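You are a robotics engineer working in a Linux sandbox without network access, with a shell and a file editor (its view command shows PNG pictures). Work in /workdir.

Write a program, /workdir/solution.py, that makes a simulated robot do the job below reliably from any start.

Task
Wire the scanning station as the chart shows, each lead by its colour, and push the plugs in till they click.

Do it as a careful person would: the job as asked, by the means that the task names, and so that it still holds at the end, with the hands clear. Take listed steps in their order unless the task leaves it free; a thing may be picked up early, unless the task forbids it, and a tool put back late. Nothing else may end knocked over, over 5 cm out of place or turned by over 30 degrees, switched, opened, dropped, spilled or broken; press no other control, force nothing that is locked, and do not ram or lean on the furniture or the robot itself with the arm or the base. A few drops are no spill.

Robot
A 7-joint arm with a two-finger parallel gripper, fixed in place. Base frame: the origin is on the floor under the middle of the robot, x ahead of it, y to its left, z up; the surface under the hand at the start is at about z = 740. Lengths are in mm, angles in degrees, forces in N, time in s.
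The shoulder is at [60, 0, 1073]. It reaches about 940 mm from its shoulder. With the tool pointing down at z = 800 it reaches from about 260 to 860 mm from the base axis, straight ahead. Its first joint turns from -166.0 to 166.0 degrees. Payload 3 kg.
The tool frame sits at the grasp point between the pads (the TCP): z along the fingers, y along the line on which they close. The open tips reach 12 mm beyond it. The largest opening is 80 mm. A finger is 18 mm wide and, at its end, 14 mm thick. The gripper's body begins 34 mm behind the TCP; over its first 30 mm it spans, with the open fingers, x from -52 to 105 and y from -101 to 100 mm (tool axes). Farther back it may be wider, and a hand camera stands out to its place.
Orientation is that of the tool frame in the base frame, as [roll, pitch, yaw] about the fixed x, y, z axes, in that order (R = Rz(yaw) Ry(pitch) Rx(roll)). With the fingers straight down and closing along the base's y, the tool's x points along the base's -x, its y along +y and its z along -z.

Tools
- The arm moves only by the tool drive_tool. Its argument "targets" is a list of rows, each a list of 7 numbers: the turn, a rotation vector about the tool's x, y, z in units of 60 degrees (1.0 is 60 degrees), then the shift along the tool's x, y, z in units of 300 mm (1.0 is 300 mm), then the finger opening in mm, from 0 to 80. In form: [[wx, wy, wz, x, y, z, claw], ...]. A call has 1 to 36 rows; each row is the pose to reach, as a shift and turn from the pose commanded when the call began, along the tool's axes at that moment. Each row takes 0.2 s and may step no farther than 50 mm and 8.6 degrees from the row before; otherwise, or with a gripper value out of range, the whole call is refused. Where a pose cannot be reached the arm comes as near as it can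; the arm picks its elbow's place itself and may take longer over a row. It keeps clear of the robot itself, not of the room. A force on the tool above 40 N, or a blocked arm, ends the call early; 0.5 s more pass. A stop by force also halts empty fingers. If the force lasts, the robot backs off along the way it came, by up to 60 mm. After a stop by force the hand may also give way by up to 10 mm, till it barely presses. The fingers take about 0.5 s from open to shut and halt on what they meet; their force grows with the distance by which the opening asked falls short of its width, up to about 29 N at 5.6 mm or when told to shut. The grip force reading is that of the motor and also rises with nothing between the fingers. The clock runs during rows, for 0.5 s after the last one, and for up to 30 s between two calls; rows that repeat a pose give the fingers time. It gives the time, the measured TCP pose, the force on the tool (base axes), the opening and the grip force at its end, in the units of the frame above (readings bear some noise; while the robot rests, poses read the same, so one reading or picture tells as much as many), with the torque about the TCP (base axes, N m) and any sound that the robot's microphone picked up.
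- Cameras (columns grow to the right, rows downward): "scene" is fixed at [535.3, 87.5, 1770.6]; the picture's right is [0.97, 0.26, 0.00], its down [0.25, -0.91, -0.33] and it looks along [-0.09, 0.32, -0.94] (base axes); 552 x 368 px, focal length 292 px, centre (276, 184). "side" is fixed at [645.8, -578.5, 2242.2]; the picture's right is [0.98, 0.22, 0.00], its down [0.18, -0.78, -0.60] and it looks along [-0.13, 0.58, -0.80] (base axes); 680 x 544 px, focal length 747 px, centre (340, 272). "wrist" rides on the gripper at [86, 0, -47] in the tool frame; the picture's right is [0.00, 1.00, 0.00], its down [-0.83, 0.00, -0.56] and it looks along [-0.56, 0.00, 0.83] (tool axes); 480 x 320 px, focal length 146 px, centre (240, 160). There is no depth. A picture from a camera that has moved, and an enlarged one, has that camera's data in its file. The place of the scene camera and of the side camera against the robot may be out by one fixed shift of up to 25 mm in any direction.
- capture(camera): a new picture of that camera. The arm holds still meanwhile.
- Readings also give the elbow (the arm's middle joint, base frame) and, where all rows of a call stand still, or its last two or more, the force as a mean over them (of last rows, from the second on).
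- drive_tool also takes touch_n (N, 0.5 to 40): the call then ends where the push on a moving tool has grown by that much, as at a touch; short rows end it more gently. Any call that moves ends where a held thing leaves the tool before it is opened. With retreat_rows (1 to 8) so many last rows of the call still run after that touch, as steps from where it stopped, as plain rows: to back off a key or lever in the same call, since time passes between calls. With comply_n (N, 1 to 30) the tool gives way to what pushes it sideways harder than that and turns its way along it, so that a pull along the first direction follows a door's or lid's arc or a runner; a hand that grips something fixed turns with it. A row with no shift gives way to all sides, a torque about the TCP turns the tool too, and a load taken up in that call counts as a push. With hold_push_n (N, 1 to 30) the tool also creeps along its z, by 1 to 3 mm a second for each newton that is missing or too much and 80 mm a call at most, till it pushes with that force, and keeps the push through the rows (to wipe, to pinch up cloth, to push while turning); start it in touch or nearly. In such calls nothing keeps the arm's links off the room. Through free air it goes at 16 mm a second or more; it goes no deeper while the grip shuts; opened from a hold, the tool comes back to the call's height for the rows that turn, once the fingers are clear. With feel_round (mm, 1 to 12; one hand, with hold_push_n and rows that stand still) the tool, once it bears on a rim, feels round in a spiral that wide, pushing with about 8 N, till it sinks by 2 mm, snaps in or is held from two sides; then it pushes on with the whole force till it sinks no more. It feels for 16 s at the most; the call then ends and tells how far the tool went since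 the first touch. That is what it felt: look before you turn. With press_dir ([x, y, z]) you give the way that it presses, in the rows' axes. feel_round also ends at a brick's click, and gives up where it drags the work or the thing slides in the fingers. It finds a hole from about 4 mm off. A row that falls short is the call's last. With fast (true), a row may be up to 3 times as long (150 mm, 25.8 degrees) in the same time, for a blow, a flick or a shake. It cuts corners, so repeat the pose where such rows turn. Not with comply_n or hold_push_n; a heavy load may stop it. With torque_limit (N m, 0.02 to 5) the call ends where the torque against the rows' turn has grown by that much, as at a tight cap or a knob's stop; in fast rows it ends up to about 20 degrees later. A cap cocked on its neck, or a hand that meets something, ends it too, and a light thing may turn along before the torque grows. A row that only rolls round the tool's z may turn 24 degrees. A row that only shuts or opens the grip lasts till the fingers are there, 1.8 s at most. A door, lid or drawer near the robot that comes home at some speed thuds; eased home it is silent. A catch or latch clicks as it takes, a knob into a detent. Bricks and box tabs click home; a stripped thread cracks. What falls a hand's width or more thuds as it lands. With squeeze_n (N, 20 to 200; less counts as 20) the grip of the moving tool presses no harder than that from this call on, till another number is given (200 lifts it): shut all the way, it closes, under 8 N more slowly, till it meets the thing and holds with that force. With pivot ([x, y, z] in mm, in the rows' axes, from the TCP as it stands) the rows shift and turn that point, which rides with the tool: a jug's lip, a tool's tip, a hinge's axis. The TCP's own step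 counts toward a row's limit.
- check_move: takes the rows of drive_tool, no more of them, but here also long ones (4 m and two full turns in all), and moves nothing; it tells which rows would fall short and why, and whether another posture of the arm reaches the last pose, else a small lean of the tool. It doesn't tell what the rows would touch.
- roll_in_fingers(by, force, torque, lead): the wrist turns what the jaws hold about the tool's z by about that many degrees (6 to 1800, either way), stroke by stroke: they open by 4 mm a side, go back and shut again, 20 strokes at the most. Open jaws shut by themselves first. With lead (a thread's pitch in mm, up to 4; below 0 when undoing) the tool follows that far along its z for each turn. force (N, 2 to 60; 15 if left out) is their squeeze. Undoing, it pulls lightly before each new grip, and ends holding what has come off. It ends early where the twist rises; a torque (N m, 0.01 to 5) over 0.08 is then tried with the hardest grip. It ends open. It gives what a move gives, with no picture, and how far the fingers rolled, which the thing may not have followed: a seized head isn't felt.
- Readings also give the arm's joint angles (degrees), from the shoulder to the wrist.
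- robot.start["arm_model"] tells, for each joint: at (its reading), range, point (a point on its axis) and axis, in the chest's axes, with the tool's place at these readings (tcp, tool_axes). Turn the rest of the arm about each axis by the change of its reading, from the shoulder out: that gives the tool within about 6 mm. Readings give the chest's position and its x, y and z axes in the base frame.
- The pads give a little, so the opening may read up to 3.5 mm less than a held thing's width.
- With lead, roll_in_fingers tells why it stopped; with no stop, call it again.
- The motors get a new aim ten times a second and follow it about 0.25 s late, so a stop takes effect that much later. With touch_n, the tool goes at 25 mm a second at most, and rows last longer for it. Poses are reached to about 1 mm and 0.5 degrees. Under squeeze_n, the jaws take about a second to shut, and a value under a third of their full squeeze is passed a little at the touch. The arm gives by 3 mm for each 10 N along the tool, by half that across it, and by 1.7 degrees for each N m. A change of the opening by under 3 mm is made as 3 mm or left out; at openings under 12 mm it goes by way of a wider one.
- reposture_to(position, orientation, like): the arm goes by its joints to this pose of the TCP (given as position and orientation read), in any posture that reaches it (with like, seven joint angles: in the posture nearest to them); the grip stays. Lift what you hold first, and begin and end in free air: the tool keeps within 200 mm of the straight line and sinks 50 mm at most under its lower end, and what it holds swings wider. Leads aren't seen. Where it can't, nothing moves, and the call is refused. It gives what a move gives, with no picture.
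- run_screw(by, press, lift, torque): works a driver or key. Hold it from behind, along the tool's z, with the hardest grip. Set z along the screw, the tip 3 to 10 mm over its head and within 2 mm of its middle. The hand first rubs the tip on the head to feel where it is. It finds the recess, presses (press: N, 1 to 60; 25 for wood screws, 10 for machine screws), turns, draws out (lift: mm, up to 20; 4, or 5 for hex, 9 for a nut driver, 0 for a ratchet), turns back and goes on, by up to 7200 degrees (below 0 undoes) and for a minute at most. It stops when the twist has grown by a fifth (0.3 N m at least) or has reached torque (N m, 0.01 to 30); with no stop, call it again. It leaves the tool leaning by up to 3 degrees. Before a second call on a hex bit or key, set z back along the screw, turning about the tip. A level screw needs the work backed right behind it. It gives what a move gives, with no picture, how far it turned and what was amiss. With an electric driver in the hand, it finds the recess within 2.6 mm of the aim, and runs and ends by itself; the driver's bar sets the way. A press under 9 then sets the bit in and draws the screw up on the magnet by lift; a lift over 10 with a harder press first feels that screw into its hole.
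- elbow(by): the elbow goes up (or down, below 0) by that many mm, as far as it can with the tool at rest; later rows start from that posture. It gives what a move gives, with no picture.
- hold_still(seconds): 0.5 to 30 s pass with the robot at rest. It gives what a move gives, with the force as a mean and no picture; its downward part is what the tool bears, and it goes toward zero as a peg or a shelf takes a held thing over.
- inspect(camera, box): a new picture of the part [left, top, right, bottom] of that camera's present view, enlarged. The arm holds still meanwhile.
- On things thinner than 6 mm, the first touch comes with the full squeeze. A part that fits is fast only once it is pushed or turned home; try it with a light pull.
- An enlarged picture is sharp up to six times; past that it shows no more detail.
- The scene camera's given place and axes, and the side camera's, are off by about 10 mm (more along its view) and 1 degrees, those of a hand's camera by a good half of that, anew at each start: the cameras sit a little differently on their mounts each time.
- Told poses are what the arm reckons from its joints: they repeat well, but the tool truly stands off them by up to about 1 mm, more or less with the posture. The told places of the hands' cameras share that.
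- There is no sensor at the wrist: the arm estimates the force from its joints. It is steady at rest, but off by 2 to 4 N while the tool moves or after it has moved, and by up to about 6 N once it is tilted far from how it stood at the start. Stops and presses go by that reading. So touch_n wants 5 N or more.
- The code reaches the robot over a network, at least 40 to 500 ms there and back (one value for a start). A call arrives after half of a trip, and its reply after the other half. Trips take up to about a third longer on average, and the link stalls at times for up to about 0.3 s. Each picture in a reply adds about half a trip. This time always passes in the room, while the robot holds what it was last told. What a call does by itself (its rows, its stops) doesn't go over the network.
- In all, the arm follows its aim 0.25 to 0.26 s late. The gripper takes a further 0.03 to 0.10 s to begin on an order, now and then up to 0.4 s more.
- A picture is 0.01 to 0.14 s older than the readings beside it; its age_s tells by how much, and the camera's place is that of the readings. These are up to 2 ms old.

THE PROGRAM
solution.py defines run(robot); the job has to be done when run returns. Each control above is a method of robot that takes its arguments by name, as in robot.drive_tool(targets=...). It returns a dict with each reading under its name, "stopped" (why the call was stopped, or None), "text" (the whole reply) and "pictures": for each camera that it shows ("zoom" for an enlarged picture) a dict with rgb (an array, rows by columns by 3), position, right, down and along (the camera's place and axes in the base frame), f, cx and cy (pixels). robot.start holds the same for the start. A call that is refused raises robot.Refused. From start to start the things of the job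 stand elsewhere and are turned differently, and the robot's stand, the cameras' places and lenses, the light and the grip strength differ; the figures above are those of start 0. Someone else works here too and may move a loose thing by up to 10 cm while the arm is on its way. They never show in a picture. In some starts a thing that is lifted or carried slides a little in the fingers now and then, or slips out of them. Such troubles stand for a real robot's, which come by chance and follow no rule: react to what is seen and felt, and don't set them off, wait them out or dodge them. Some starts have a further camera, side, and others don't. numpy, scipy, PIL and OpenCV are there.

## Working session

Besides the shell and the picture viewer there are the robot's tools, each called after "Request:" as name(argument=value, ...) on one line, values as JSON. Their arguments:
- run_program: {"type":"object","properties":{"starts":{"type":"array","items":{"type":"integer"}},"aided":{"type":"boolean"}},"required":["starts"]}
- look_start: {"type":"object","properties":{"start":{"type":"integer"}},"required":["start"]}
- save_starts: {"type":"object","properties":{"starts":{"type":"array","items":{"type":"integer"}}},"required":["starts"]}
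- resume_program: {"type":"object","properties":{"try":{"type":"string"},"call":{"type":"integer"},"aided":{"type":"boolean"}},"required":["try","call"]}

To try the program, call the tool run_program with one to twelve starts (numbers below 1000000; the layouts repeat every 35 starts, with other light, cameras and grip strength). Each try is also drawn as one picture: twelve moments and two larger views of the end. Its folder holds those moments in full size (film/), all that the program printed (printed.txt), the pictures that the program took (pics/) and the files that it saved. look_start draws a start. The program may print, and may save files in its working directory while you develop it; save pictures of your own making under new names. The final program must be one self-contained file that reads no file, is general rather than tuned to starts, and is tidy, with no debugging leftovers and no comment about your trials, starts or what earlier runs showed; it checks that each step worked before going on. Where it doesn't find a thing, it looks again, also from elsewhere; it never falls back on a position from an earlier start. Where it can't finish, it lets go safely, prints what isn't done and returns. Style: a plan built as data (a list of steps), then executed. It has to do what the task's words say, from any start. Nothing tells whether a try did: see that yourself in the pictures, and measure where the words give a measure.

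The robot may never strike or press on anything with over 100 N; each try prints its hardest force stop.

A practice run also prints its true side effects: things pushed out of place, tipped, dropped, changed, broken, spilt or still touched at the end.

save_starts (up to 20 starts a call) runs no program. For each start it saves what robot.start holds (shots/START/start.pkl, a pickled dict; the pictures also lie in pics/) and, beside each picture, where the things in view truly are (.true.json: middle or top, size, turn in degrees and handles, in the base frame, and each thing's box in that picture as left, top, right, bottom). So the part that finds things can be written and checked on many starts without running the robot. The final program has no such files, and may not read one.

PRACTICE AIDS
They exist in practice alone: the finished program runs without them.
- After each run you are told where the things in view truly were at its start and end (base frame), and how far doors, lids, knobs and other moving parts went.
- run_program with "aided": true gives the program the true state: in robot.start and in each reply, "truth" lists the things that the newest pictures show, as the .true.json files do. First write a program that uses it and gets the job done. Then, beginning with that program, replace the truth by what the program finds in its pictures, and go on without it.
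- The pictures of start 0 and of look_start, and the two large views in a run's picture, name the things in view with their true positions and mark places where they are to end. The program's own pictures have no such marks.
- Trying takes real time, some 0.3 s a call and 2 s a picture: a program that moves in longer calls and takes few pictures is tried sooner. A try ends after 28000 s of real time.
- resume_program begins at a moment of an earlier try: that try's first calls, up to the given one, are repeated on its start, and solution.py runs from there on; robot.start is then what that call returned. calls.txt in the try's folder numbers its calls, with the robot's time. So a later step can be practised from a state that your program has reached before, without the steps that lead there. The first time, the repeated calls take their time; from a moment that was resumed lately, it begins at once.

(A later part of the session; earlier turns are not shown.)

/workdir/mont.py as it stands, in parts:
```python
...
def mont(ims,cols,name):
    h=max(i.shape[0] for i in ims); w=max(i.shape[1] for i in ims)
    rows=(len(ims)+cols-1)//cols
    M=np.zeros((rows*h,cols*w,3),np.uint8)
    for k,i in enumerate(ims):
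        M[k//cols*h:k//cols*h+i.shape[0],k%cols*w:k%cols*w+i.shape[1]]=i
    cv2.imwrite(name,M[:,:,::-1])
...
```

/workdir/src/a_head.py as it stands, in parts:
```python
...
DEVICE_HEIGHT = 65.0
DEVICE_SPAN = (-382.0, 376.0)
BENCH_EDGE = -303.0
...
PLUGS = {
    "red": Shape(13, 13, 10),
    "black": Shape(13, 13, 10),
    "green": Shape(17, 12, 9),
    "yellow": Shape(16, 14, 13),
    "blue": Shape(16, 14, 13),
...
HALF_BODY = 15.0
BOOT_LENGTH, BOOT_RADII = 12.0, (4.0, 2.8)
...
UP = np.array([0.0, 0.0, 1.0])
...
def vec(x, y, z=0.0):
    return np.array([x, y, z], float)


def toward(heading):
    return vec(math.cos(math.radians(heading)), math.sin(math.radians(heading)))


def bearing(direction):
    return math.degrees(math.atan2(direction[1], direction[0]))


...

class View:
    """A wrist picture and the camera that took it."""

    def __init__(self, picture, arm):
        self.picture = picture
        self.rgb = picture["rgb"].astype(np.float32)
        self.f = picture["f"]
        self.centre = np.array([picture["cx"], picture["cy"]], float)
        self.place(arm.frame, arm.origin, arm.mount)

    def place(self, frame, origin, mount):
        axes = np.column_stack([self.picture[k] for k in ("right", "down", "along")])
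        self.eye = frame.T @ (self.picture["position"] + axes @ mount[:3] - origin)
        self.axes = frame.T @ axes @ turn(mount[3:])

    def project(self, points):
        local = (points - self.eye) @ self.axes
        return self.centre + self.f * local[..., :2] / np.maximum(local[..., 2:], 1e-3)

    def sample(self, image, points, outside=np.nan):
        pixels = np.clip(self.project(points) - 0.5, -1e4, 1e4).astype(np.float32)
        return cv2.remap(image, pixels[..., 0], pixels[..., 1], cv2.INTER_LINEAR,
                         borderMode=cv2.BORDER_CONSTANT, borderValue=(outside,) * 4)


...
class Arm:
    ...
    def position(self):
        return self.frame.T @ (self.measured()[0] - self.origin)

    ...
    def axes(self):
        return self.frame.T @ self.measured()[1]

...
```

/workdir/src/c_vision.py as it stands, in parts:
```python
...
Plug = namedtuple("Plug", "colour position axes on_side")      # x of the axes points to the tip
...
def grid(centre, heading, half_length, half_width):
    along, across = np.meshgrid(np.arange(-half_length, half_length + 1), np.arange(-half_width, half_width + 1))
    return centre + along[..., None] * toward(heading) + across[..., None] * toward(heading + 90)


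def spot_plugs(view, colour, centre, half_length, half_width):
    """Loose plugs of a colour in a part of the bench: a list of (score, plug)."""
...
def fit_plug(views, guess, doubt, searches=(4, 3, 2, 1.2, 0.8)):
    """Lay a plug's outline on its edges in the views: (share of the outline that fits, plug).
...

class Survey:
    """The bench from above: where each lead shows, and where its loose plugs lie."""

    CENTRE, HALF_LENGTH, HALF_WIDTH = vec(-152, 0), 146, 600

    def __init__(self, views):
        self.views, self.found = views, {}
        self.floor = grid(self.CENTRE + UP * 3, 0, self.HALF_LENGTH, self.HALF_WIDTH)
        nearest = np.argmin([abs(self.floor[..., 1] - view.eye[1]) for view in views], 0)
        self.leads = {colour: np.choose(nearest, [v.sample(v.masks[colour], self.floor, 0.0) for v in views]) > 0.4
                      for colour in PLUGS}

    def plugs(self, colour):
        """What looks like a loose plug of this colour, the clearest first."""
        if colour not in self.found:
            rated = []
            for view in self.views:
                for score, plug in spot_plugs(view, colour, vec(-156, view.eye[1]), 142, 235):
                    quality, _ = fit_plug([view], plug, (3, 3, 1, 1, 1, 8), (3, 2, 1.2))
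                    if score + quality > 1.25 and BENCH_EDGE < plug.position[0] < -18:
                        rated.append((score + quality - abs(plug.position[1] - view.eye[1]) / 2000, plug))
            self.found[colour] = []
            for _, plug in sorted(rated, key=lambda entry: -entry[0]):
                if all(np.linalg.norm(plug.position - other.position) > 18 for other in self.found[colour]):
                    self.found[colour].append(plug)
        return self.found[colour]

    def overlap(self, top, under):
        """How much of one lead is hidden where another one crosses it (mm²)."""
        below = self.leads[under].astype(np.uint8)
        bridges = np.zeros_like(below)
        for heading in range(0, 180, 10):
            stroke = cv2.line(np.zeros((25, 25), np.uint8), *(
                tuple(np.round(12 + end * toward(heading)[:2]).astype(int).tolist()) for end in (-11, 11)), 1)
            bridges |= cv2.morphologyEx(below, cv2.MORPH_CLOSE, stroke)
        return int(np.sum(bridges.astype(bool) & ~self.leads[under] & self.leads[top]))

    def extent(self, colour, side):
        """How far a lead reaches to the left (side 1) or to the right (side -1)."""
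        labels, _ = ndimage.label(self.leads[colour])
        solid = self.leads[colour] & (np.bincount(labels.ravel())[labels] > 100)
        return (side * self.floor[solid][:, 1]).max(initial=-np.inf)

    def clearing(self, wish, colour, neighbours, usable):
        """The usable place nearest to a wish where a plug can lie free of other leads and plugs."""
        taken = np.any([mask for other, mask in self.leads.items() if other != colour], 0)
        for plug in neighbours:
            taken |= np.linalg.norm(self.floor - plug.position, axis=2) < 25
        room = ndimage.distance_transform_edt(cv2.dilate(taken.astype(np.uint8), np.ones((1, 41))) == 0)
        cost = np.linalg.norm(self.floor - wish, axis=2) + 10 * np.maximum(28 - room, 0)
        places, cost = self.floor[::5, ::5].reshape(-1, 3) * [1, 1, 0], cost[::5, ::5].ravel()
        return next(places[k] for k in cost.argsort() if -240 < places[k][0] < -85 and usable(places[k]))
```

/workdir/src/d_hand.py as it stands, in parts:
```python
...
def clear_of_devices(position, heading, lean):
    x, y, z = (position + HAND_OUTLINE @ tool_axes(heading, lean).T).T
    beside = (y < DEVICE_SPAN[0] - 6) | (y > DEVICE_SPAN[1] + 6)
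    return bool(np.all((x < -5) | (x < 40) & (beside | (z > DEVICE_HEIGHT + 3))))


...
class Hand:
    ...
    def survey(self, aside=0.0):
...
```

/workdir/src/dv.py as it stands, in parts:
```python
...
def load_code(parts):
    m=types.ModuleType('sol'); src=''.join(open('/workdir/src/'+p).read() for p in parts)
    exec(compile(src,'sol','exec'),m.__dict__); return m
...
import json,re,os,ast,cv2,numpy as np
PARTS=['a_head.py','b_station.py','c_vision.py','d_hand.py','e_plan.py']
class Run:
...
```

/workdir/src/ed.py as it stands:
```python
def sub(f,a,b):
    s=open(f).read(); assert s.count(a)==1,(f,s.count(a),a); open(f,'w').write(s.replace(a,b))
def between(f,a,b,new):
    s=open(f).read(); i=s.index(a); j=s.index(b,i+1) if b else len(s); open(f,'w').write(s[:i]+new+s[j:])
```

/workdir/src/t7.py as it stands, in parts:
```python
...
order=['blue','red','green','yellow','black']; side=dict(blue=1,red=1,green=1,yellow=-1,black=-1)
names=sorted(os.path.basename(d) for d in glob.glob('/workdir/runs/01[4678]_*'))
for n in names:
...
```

View /workdir/v/s.png

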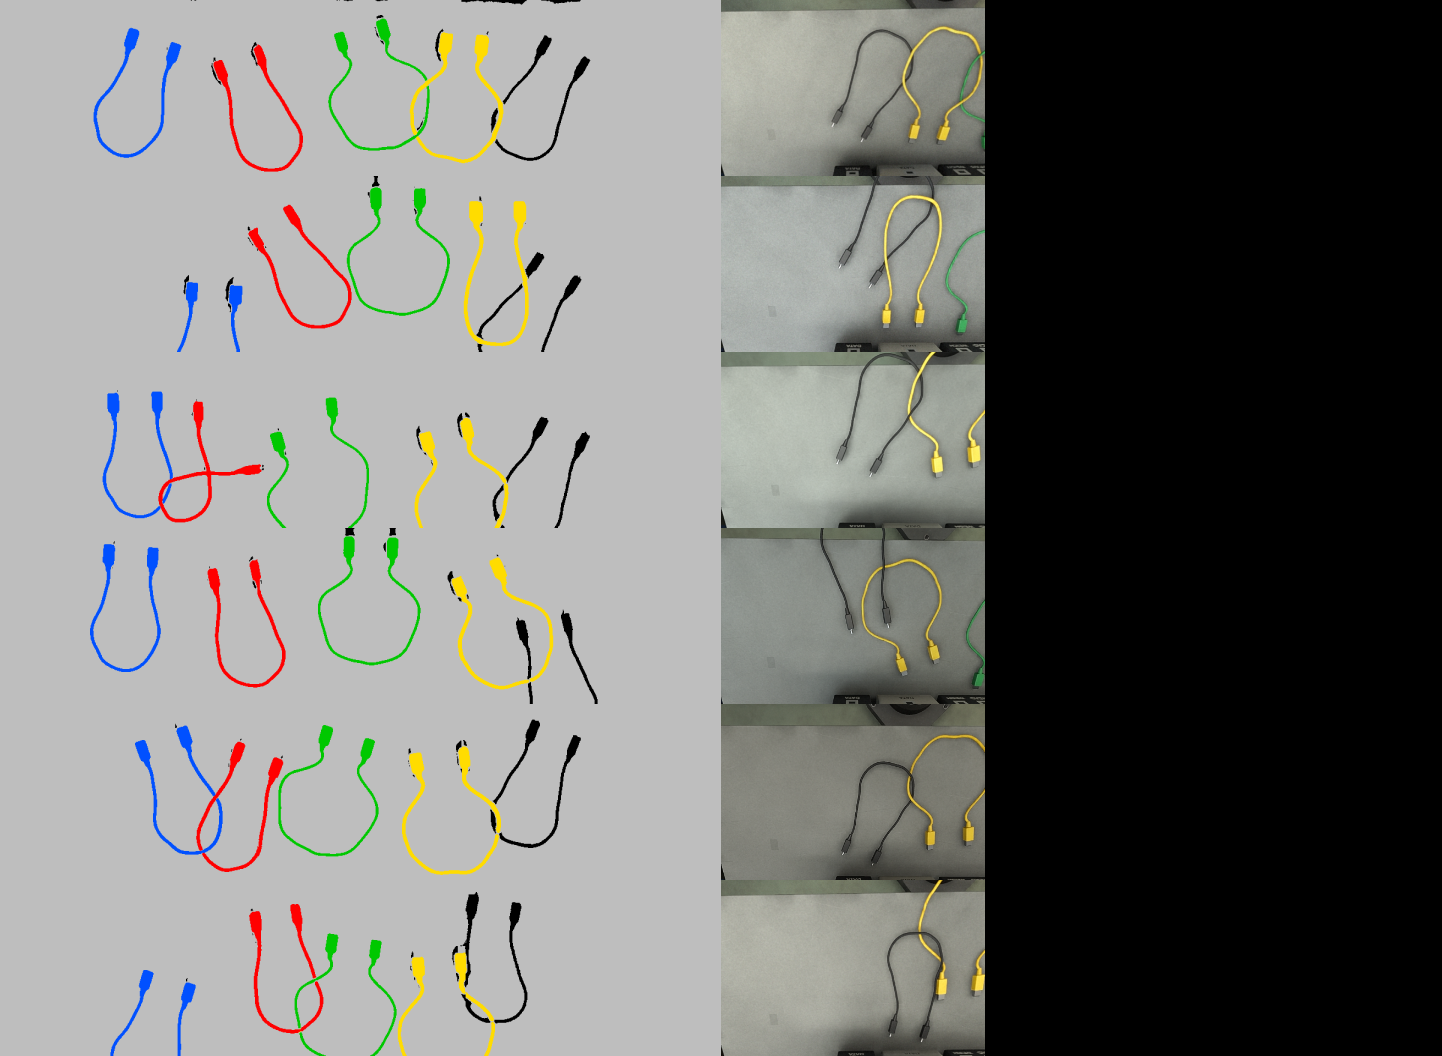

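```bash
cd /workdir/src; cat > t9.py <<'E'
from ed import *
between('c_vision.py','class Survey:',None,'''class Survey:
    """The bench from above: where each lead shows, and where its loose plugs lie."""

    CENTRE, HALF_LENGTH, HALF_WIDTH = vec(-152, 0), 146, 600

    def __init__(self, views):
        self.views, self.found = views, {}
        self.floor = grid(self.CENTRE + UP * 3, 0, self.HALF_LENGTH, self.HALF_WIDTH)
        nearest = np.argmin([abs(self.floor[..., 1] - view.eye[1]) for view in views], 0)
        self.leads, self.strengths = {}, {}
        for colour in PLUGS:
            self.leads[colour] = np.choose(nearest, [v.sample(v.masks[colour], self.floor, 0.0) for v in views])
            self.strengths[colour] = np.choose(nearest, [v.sample(v.strengths[colour], self.floor, 0.0) for v in views])

    def at(self, layer, points):
        cells = (points - self.floor[0, 0])[..., 1::-1]
        return ndimage.map_coordinates(layer, np.moveaxis(cells, -1, 0), order=1)

    def others(self, colour):
        return np.max([mask for other, mask in self.leads.items() if other != colour], 0)

    def plugs(self, colour):
        """What looks like a loose plug of this colour, the clearest first."""
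        if colour not in self.found:
            rated = []
            for view in self.views:
                for score, plug in spot_plugs(view, colour, vec(-136, view.eye[1]), 162, 235):
                    quality, _ = fit_plug([view], plug, (3, 3, 1, 1, 1, 8), (3, 2, 1.2))
                    x, y, _ = plug.position
                    if score + quality > 1.25 and BENCH_EDGE < x and (x < -18 or beside_devices(y, 15)):
                        rated.append((score + quality - abs(y - view.eye[1]) / 2000, plug))
            self.found[colour] = []
            for _, plug in sorted(rated, key=lambda entry: -entry[0]):
                if all(np.linalg.norm(plug.position - other.position) > 14 for other in self.found[colour]):
                    self.found[colour].append(plug)
        return self.found[colour]

    def cord(self, plug, length=220):
        """Follow the cord behind a plug: points on it, 3 mm apart."""
        trail = np.maximum(cv2.GaussianBlur(self.leads[plug.colour], (0, 0), 2),
                           0.5 * cv2.GaussianBlur(self.others(plug.colour), (0, 0), 3))
        bends = np.array(list(itertools.product(range(-18, 19, 3), range(-6, 7, 3))))
        turns = bends[:, :1] + bends[:, 1:] * np.arange(7)
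        heading = bearing(-plug.axes[:, 0])
        points = [plug.position * [1, 1, 0] + (HALF_BODY + BOOT_LENGTH) * toward(heading)]
        while 3 * len(points) < length:
            angles = np.radians(heading + turns)
            arcs = points[-1] + 3 * np.cumsum(np.dstack([np.cos(angles), np.sin(angles), 0 * angles]), 1)
            scores = self.at(trail, arcs).mean(1) - abs(bends) @ [0.003, 0.006]
            if scores.max() < 0.25:
                break
            points.append(arcs[scores.argmax(), 0])
            heading += bends[scores.argmax(), 0]
        return np.array(points)

    def lying_on(self, plug):
        """The colours of the leads that cross over the cord behind a plug."""
        cord = self.cord(plug)
        fine = np.linspace(cord[:-1], cord[1:], 3, endpoint=False, axis=1).reshape(-1, 3)
        if len(fine) < 30:
            return []
        strength = self.at(ndimage.maximum_filter(self.strengths[plug.colour], 3), fine)
        usual = np.median(strength)
        hidden = strength < (usual - 0.55 if plug.colour == "black" else 0.55 * usual)
        self.debug = (fine, strength, usual)
        return [other for other, mask in self.leads.items()
                if other != plug.colour and np.any(self.at(ndimage.maximum_filter(mask, 9), fine[hidden]) > 0.6)]

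    def extent(self, colour, side):
        """How far a lead reaches to the left (side 1) or to the right (side -1)."""
        return max((side * self.cord(plug)[:, 1]).max() for plug in self.plugs(colour)[:2])

    def clearing(self, wish, colour, neighbours, usable):
        """The usable place nearest to a wish where a plug can lie free of other leads and plugs."""
        taken = self.others(colour) > 0.4
        for plug in neighbours:
            taken |= np.linalg.norm(self.floor - plug.position, axis=2) < 25
        room = ndimage.distance_transform_edt(cv2.dilate(taken.astype(np.uint8), np.ones((1, 41))) == 0)
        cost = np.linalg.norm(self.floor - wish, axis=2) + 10 * np.maximum(28 - room, 0)
        places, cost = self.floor[::5, ::5].reshape(-1, 3) * [1, 1, 0], cost[::5, ::5].ravel()
        return next(places[k] for k in cost.argsort() if -240 < places[k][0] < -85 and usable(places[k]))


''')
sub('a_head.py','class View:','''def beside_devices(y, margin):
    return (y < DEVICE_SPAN[0] - margin) | (y > DEVICE_SPAN[1] + margin)


class View:''')
sub('d_hand.py','''    beside = (y < DEVICE_SPAN[0] - 6) | (y > DEVICE_SPAN[1] + 6)
    return bool(np.all((x < -5) | (x < 40) & (beside | (z > DEVICE_HEIGHT + 3))))''','''    return bool(np.all((x < -5) | (x < 40) & (beside_devices(y, 6) | (z > DEVICE_HEIGHT + 3))))''')
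E
python3 t9.py; cat > t10.py <<'E'
from dv import *
import pickle
m=load_code(PARTS)
names=sorted((os.path.basename(d) for d in glob.glob('/workdir/runs/01[4678]_*')),key=lambda n:int(n.split('start')[1])%35)
cache='/workdir/plugs.dat'; C=pickle.load(open(cache,'rb')) if os.path.exists(cache) else {}
ims=[]
for n in names:
    if len(sys.argv)>1 and n.split('start')[1] not in sys.argv[1:]: continue
    R=Run(n,m); S=R.survey(R.surveys[0])
    if n in C: S.found={c:[m.Plug(*p) for p in v] for c,v in C[n].items()}
    C[n]={c:[tuple(p) for p in S.plugs(c)] for c in m.PLUGS}
    im=cv2.imread(R.dir+f'sv{R.surveys[0]:04d}.jpg')[:,:,::-1].copy(); out=[]
    px=lambda p:(int(round(600-p[1])),int(round(-6-p[0])))
    for c in m.PLUGS:
        for k,p in enumerate(sorted(S.plugs(c)[:2],key=lambda p:-p.position[1])):
            on=S.lying_on(p)
            for q in S.cord(p)[::2]: cv2.circle(im,px(q),1,(255,255,255),-1)
            f,s,u=S.debug; r=(s.min()-u) if c=='black' else s.min()/u
            if on: cv2.circle(im,px(f[s.argmin()]),9,(255,0,255),2)
            if on or (r<-.3 if c=='black' else r<.7): out.append(f"{c}{'LR'[k]}<{','.join(on)}({r:.2f})")
    print(int(n.split('start')[1])%35,n[-2:],' '.join(out),[c for c in m.PLUGS if len(S.plugs(c))!=2] or '')
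    im=im[:,170:1050].copy(); cv2.putText(im,n[-2:],(3,24),0,.9,(255,0,255),2); ims.append(cv2.resize(im,None,fx=.8,fy=.8,interpolation=cv2.INTER_AREA))
pickle.dump(C,open(cache,'wb'))
mont(ims[:12],2,'/workdir/v/s.png')
E
time python3 t10.py >/dev/null; python3 t10.py;  python3 t10.py 2 8 28 38 42 44 47 50 52 56 57 58 >/dev/null
```

```text
1 36 blackL<yellow(-1.06) greenR<yellow(0.05) yellowL<green(0.41) ['black']
2 t2 greenR<red,yellow(-0.89) yellowL<(0.64) 
3 38 blackL<yellow(-1.19) greenL<(0.59) 
4 39 greenR<yellow(0.02) yellowL<black,green(0.49) yellowR<(0.31) 
5 40 greenR<yellow(0.01) 
6 41 redL<(0.65) greenR<(0.65) yellowL<black(0.42) yellowR<black(0.17) ['black']
7 42 redL<black,green(-0.16) redR<green,yellow(-0.13) greenR<(0.67) 
8 t8 greenR<(0.66) yellowL<black(0.45) blueL<red(-0.41) blueR<red(-0.41) 
9 44 greenR<(0.65) yellowR<black(0.51) blueR<red(-0.55) ['black']
10 45 yellowL<(0.61) yellowR<black(0.31) 
11 46 greenL<(0.59) yellowR<(0.63) 
12 47 redR<green(-0.01) greenL<red(-0.89) yellowL<(0.58) yellowR<black(0.34) 
13 48 blackL<yellow(-1.05) yellowR<(0.62) blueL<(0.56) blueR<(0.58) 
14 49 greenL<(0.69) yellowR<(0.46) 
15 50 greenL<(0.55) greenR<yellow(0.17) yellowL<black,green(0.17) 
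16 51 yellowR<(0.62) 
17 52 greenL<(0.66) greenR<(0.27) yellowL<green(0.23) 
18 53 yellowL<black(0.38) yellowR<black(0.39) 
19 54 redR<(0.69) greenL<(0.64) greenR<yellow(0.17) yellowL<green(0.32) yellowR<black(0.25) 
20 55 redL<(0.65) greenR<yellow(-0.05) yellowL<black,green(0.17) yellowR<(0.50) 
21 56 blackL<yellow(-1.31) blackR<yellow(-1.01) greenL<red,yellow(-0.82) greenR<red,yellow(-0.53) yellowR<black(0.34) 
22 57 redL<(0.58) greenR<yellow(0.06) yellowL<green(0.13) 
23 58 greenL<(0.62) yellowR<black(0.42) 
24 59 greenR<yellow(0.08) yellowL<green(0.31) 
25 60 blackL<yellow(-1.03) greenR<yellow(0.09) yellowL<black,green(0.23) yellowR<black(0.28) 
26 61 redL<(0.64) redR<(0.66) yellowL<black,green(0.06) yellowR<(0.59) 
27 62 yellowL<(0.34) yellowR<(0.53) 
28 28 redR<green,yellow(-0.19) blackL<yellow(-0.99) greenL<(0.65) greenR<(0.69) blueR<red,black(-0.63) 
29 64 redL<(0.56) greenR<yellow(0.07) yellowL<green(0.34) 
30 65 redL<blue(-0.26) blackL<yellow(-1.14) greenR<(0.68) yellowR<black(0.20) blueR<red(-0.35) ['black']
31 66 yellowL<black(0.37) blueR<red,black(-0.54) 
32 67 redR<green,yellow(-0.27) yellowR<black(0.34) 
33 68 redL<(0.60) greenR<black,yellow(0.06) yellowL<green(0.16) yellowR<(0.70) 
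34 69 redL<(0.64) yellowL<black,green(0.21) yellowR<(0.56) 
real	2m29.733s
user	2m29.047s
sys	0m1.566s
```

View /workdir/v/s.png

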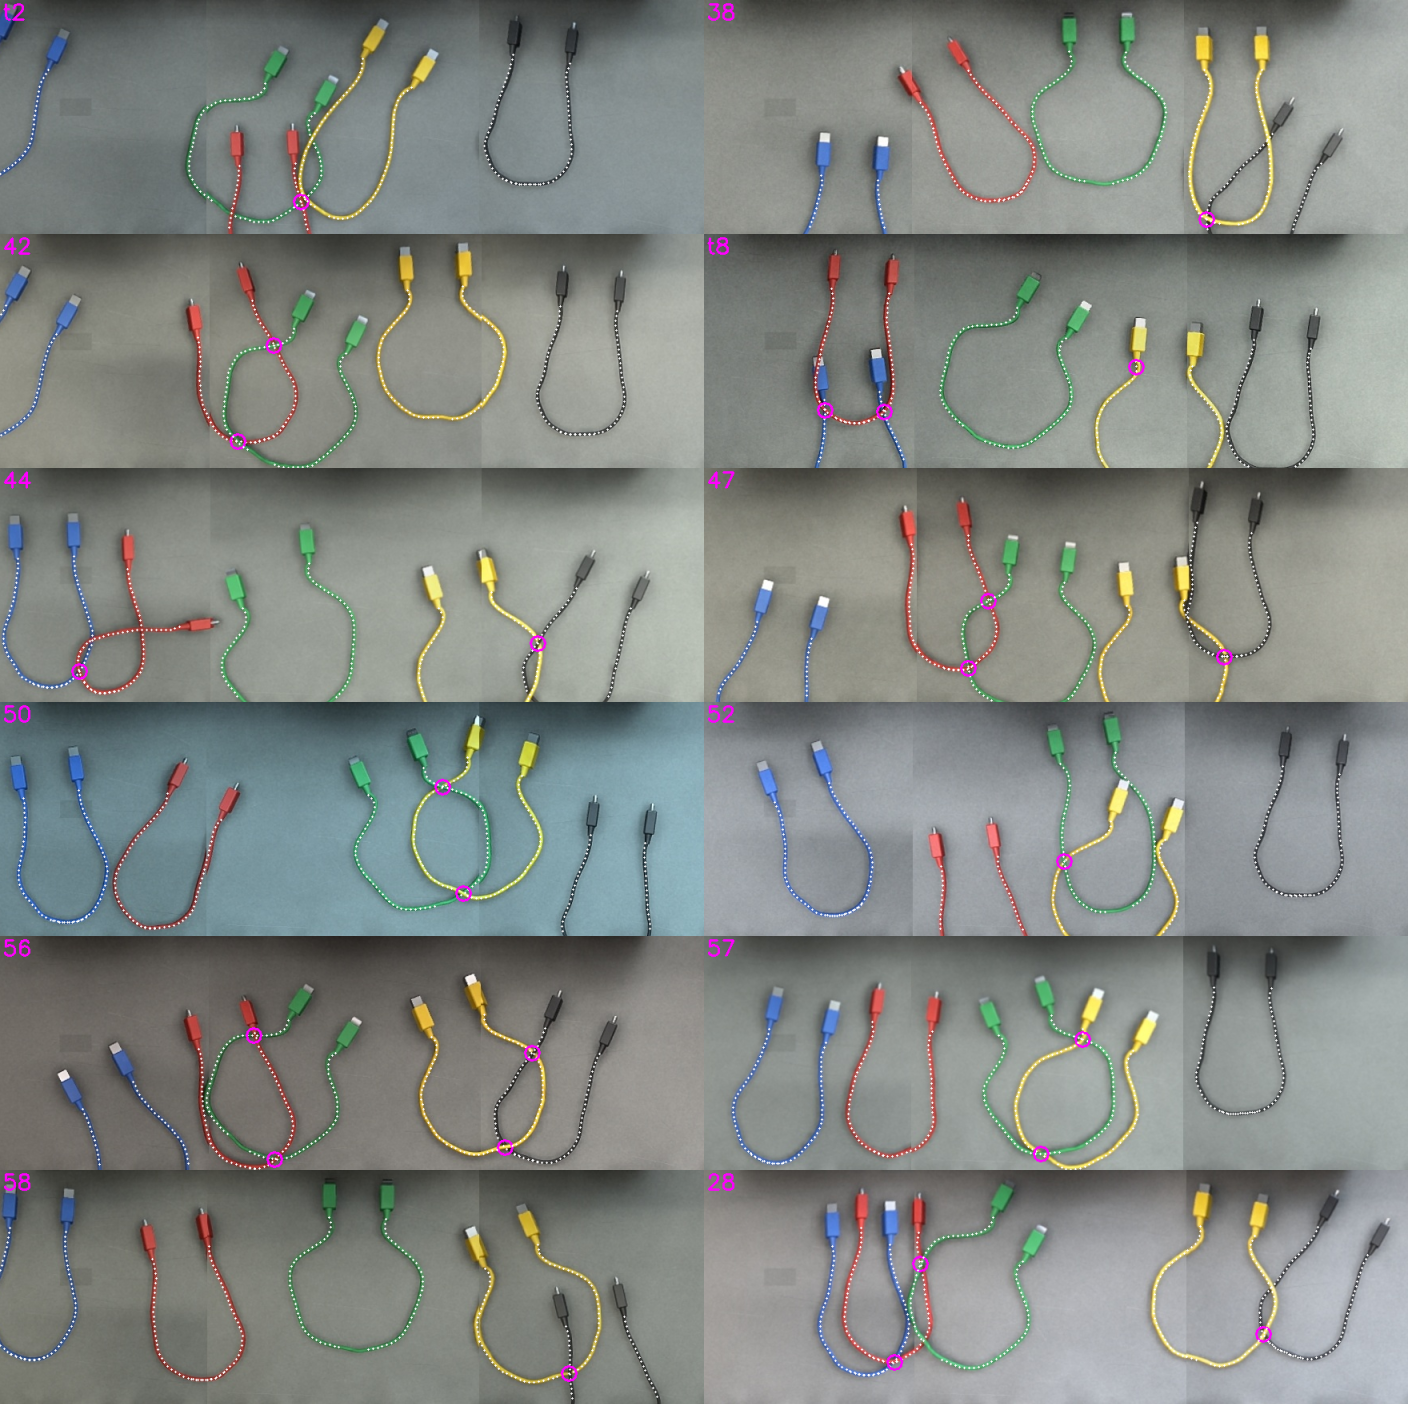

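```bash
cd /workdir; sed -n '54,62p' runs/014_start28/calls.txt | cut -c1-400; grep -E '^\[(5[0-9]|60)\|' runs/014_start28/dev.log; ls runs/014_start28 | grep -v -E 'sv|held|ex|seat'; cat runs/014_start28/printed.txt | tail -5 | cut -c1-300
```

```text
54 94.2 s inspect
55 95.5 s drive_tool
56 95.8 s inspect
57 97.9 s drive_tool
58 99.3 s drive_tool
59 101.3 s drive_tool
60 103.7 s drive_tool
61 104.9 s drive_tool
62 106.2 s drive_tool
[50|88] move red [-51.0, 231.0] -> [-110.0, 72.0]
[56|96] seen q=0.95 red [-53.0, 229.8, 6.8] hd=27 pitch=-0.0 roll=0.0 side=0  TRUE [-54.7, 230.5, 5.9] hd=27 tilt=90
[56|96] grip skew=-10 lean=14 open=32 slide=0 z=18.6
[60|104] SETBACK something kept the fingers from the red plug gap 32.0
calls.txt
dev.log
film
film.png
pics
printed.txt
solution.py
Trying again: no loose green plug is in sight.
Trying again: no loose green plug is in sight.
Trying again: no loose green plug is in sight.
Trying again: the green plug is not where it was seen.
Not done: green to computer PRINT
```

```bash
cd /workdir; cat > solution.py <<'E'
def run(robot):
    print(robot.start['text'][:900])
E
```

```text
(no output)
```

Request:
resume_program(try="014_start28", call=60, aided=true)

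```text
start 28: the program ran to its end; ended at 104 s after 0 calls; force stops 0; side effects: st blue lead b is still touched; picture: runs/019_start28/film.png
truly, at the start (base frame, mm): red lead middle [248.0, 535.0, 744.0]; red plug middle [308.0, 641.0, 746.0], turned -45.0 degrees; red plug middle [355.0, 585.0, 746.0], turned -46.0 degrees; black lead middle [620.0, 160.0, 743.0]; black plug middle [721.0, 227.0, 746.0], turned -74.0 degrees; black plug middle [741.0, 158.0, 746.0], turned -74.0 degrees; green lead middle [320.0, 464.0, 745.0]; green plug middle [440.0, 524.0, 746.0], turned -74.0 degrees; green plug middle [428.0, 457.0, 746.0], turned -74.0 degrees; yellow lead middle [535.0, 244.0, 744.0]; yellow plug middle [613.0, 340.0, 747.0], turned -54.0 degrees; yellow plug middle [654.0, 282.0, 747.0], turned -59.0 degrees; blue lead middle [215.0, 541.0, 743.0]; blue plug middle [267.0, 652.0, 747.0], turned -43.0 degrees; blue plug middle [320.0, 603.0, 747.0], turned -43.0 degrees
truly, at the end (base frame, mm): red lead middle [300.0, 464.0, 745.0]; red plug middle [312.0, 637.0, 746.0], turned -16.0 degrees; red plug middle [447.0, 415.0, 746.0], turned -83.0 degrees; black lead middle [620.0, 160.0, 743.0]; black plug middle [721.0, 227.0, 746.0], turned -74.0 degrees; black plug middle [741.0, 158.0, 746.0], turned -74.0 degrees; green lead middle [349.0, 402.0, 746.0]; green plug middle [476.0, 382.0, 748.0], turned -101.0 degrees; green plug middle [445.0, 369.0, 746.0], turned -97.0 degrees; yellow lead middle [535.0, 244.0, 744.0]; yellow plug middle [613.0, 340.0, 747.0], turned -54.0 degrees; yellow plug middle [654.0, 282.0, 747.0], turned -59.0 degrees; blue lead middle [216.0, 542.0, 746.0]; blue plug middle [267.0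, 652.0, 747.0], turned -43.0 degrees; blue plug middle [322.0, 604.0, 750.0], turned -43.0 degrees
clock: 103.7
position: [314.2, 638.5, 763.2]
orientation: [-179.8, 14.3, -118.0]
wrist_force: [2.3, 1.8, 6.0]
wrist_torque: [-0.22, -0.08, 0.09]
finger_gap: 32.0
grasp_force: 0.5
joint angles: [54.8, 47.7, 12.7, 101.7, -30.4, 19.3, 28.0]
elbow: [210.9, 246.0, 1226.1]
joints allow a turn about the tool's z of: [150.0, -260.0]
chest position: [-0.0, 0.0, 1073.0]
chest axes: [[1.0, 0.0, 0.0], [0.0, 1.0, 0.0001], [0.0, -0.0001, 1.0]]
```

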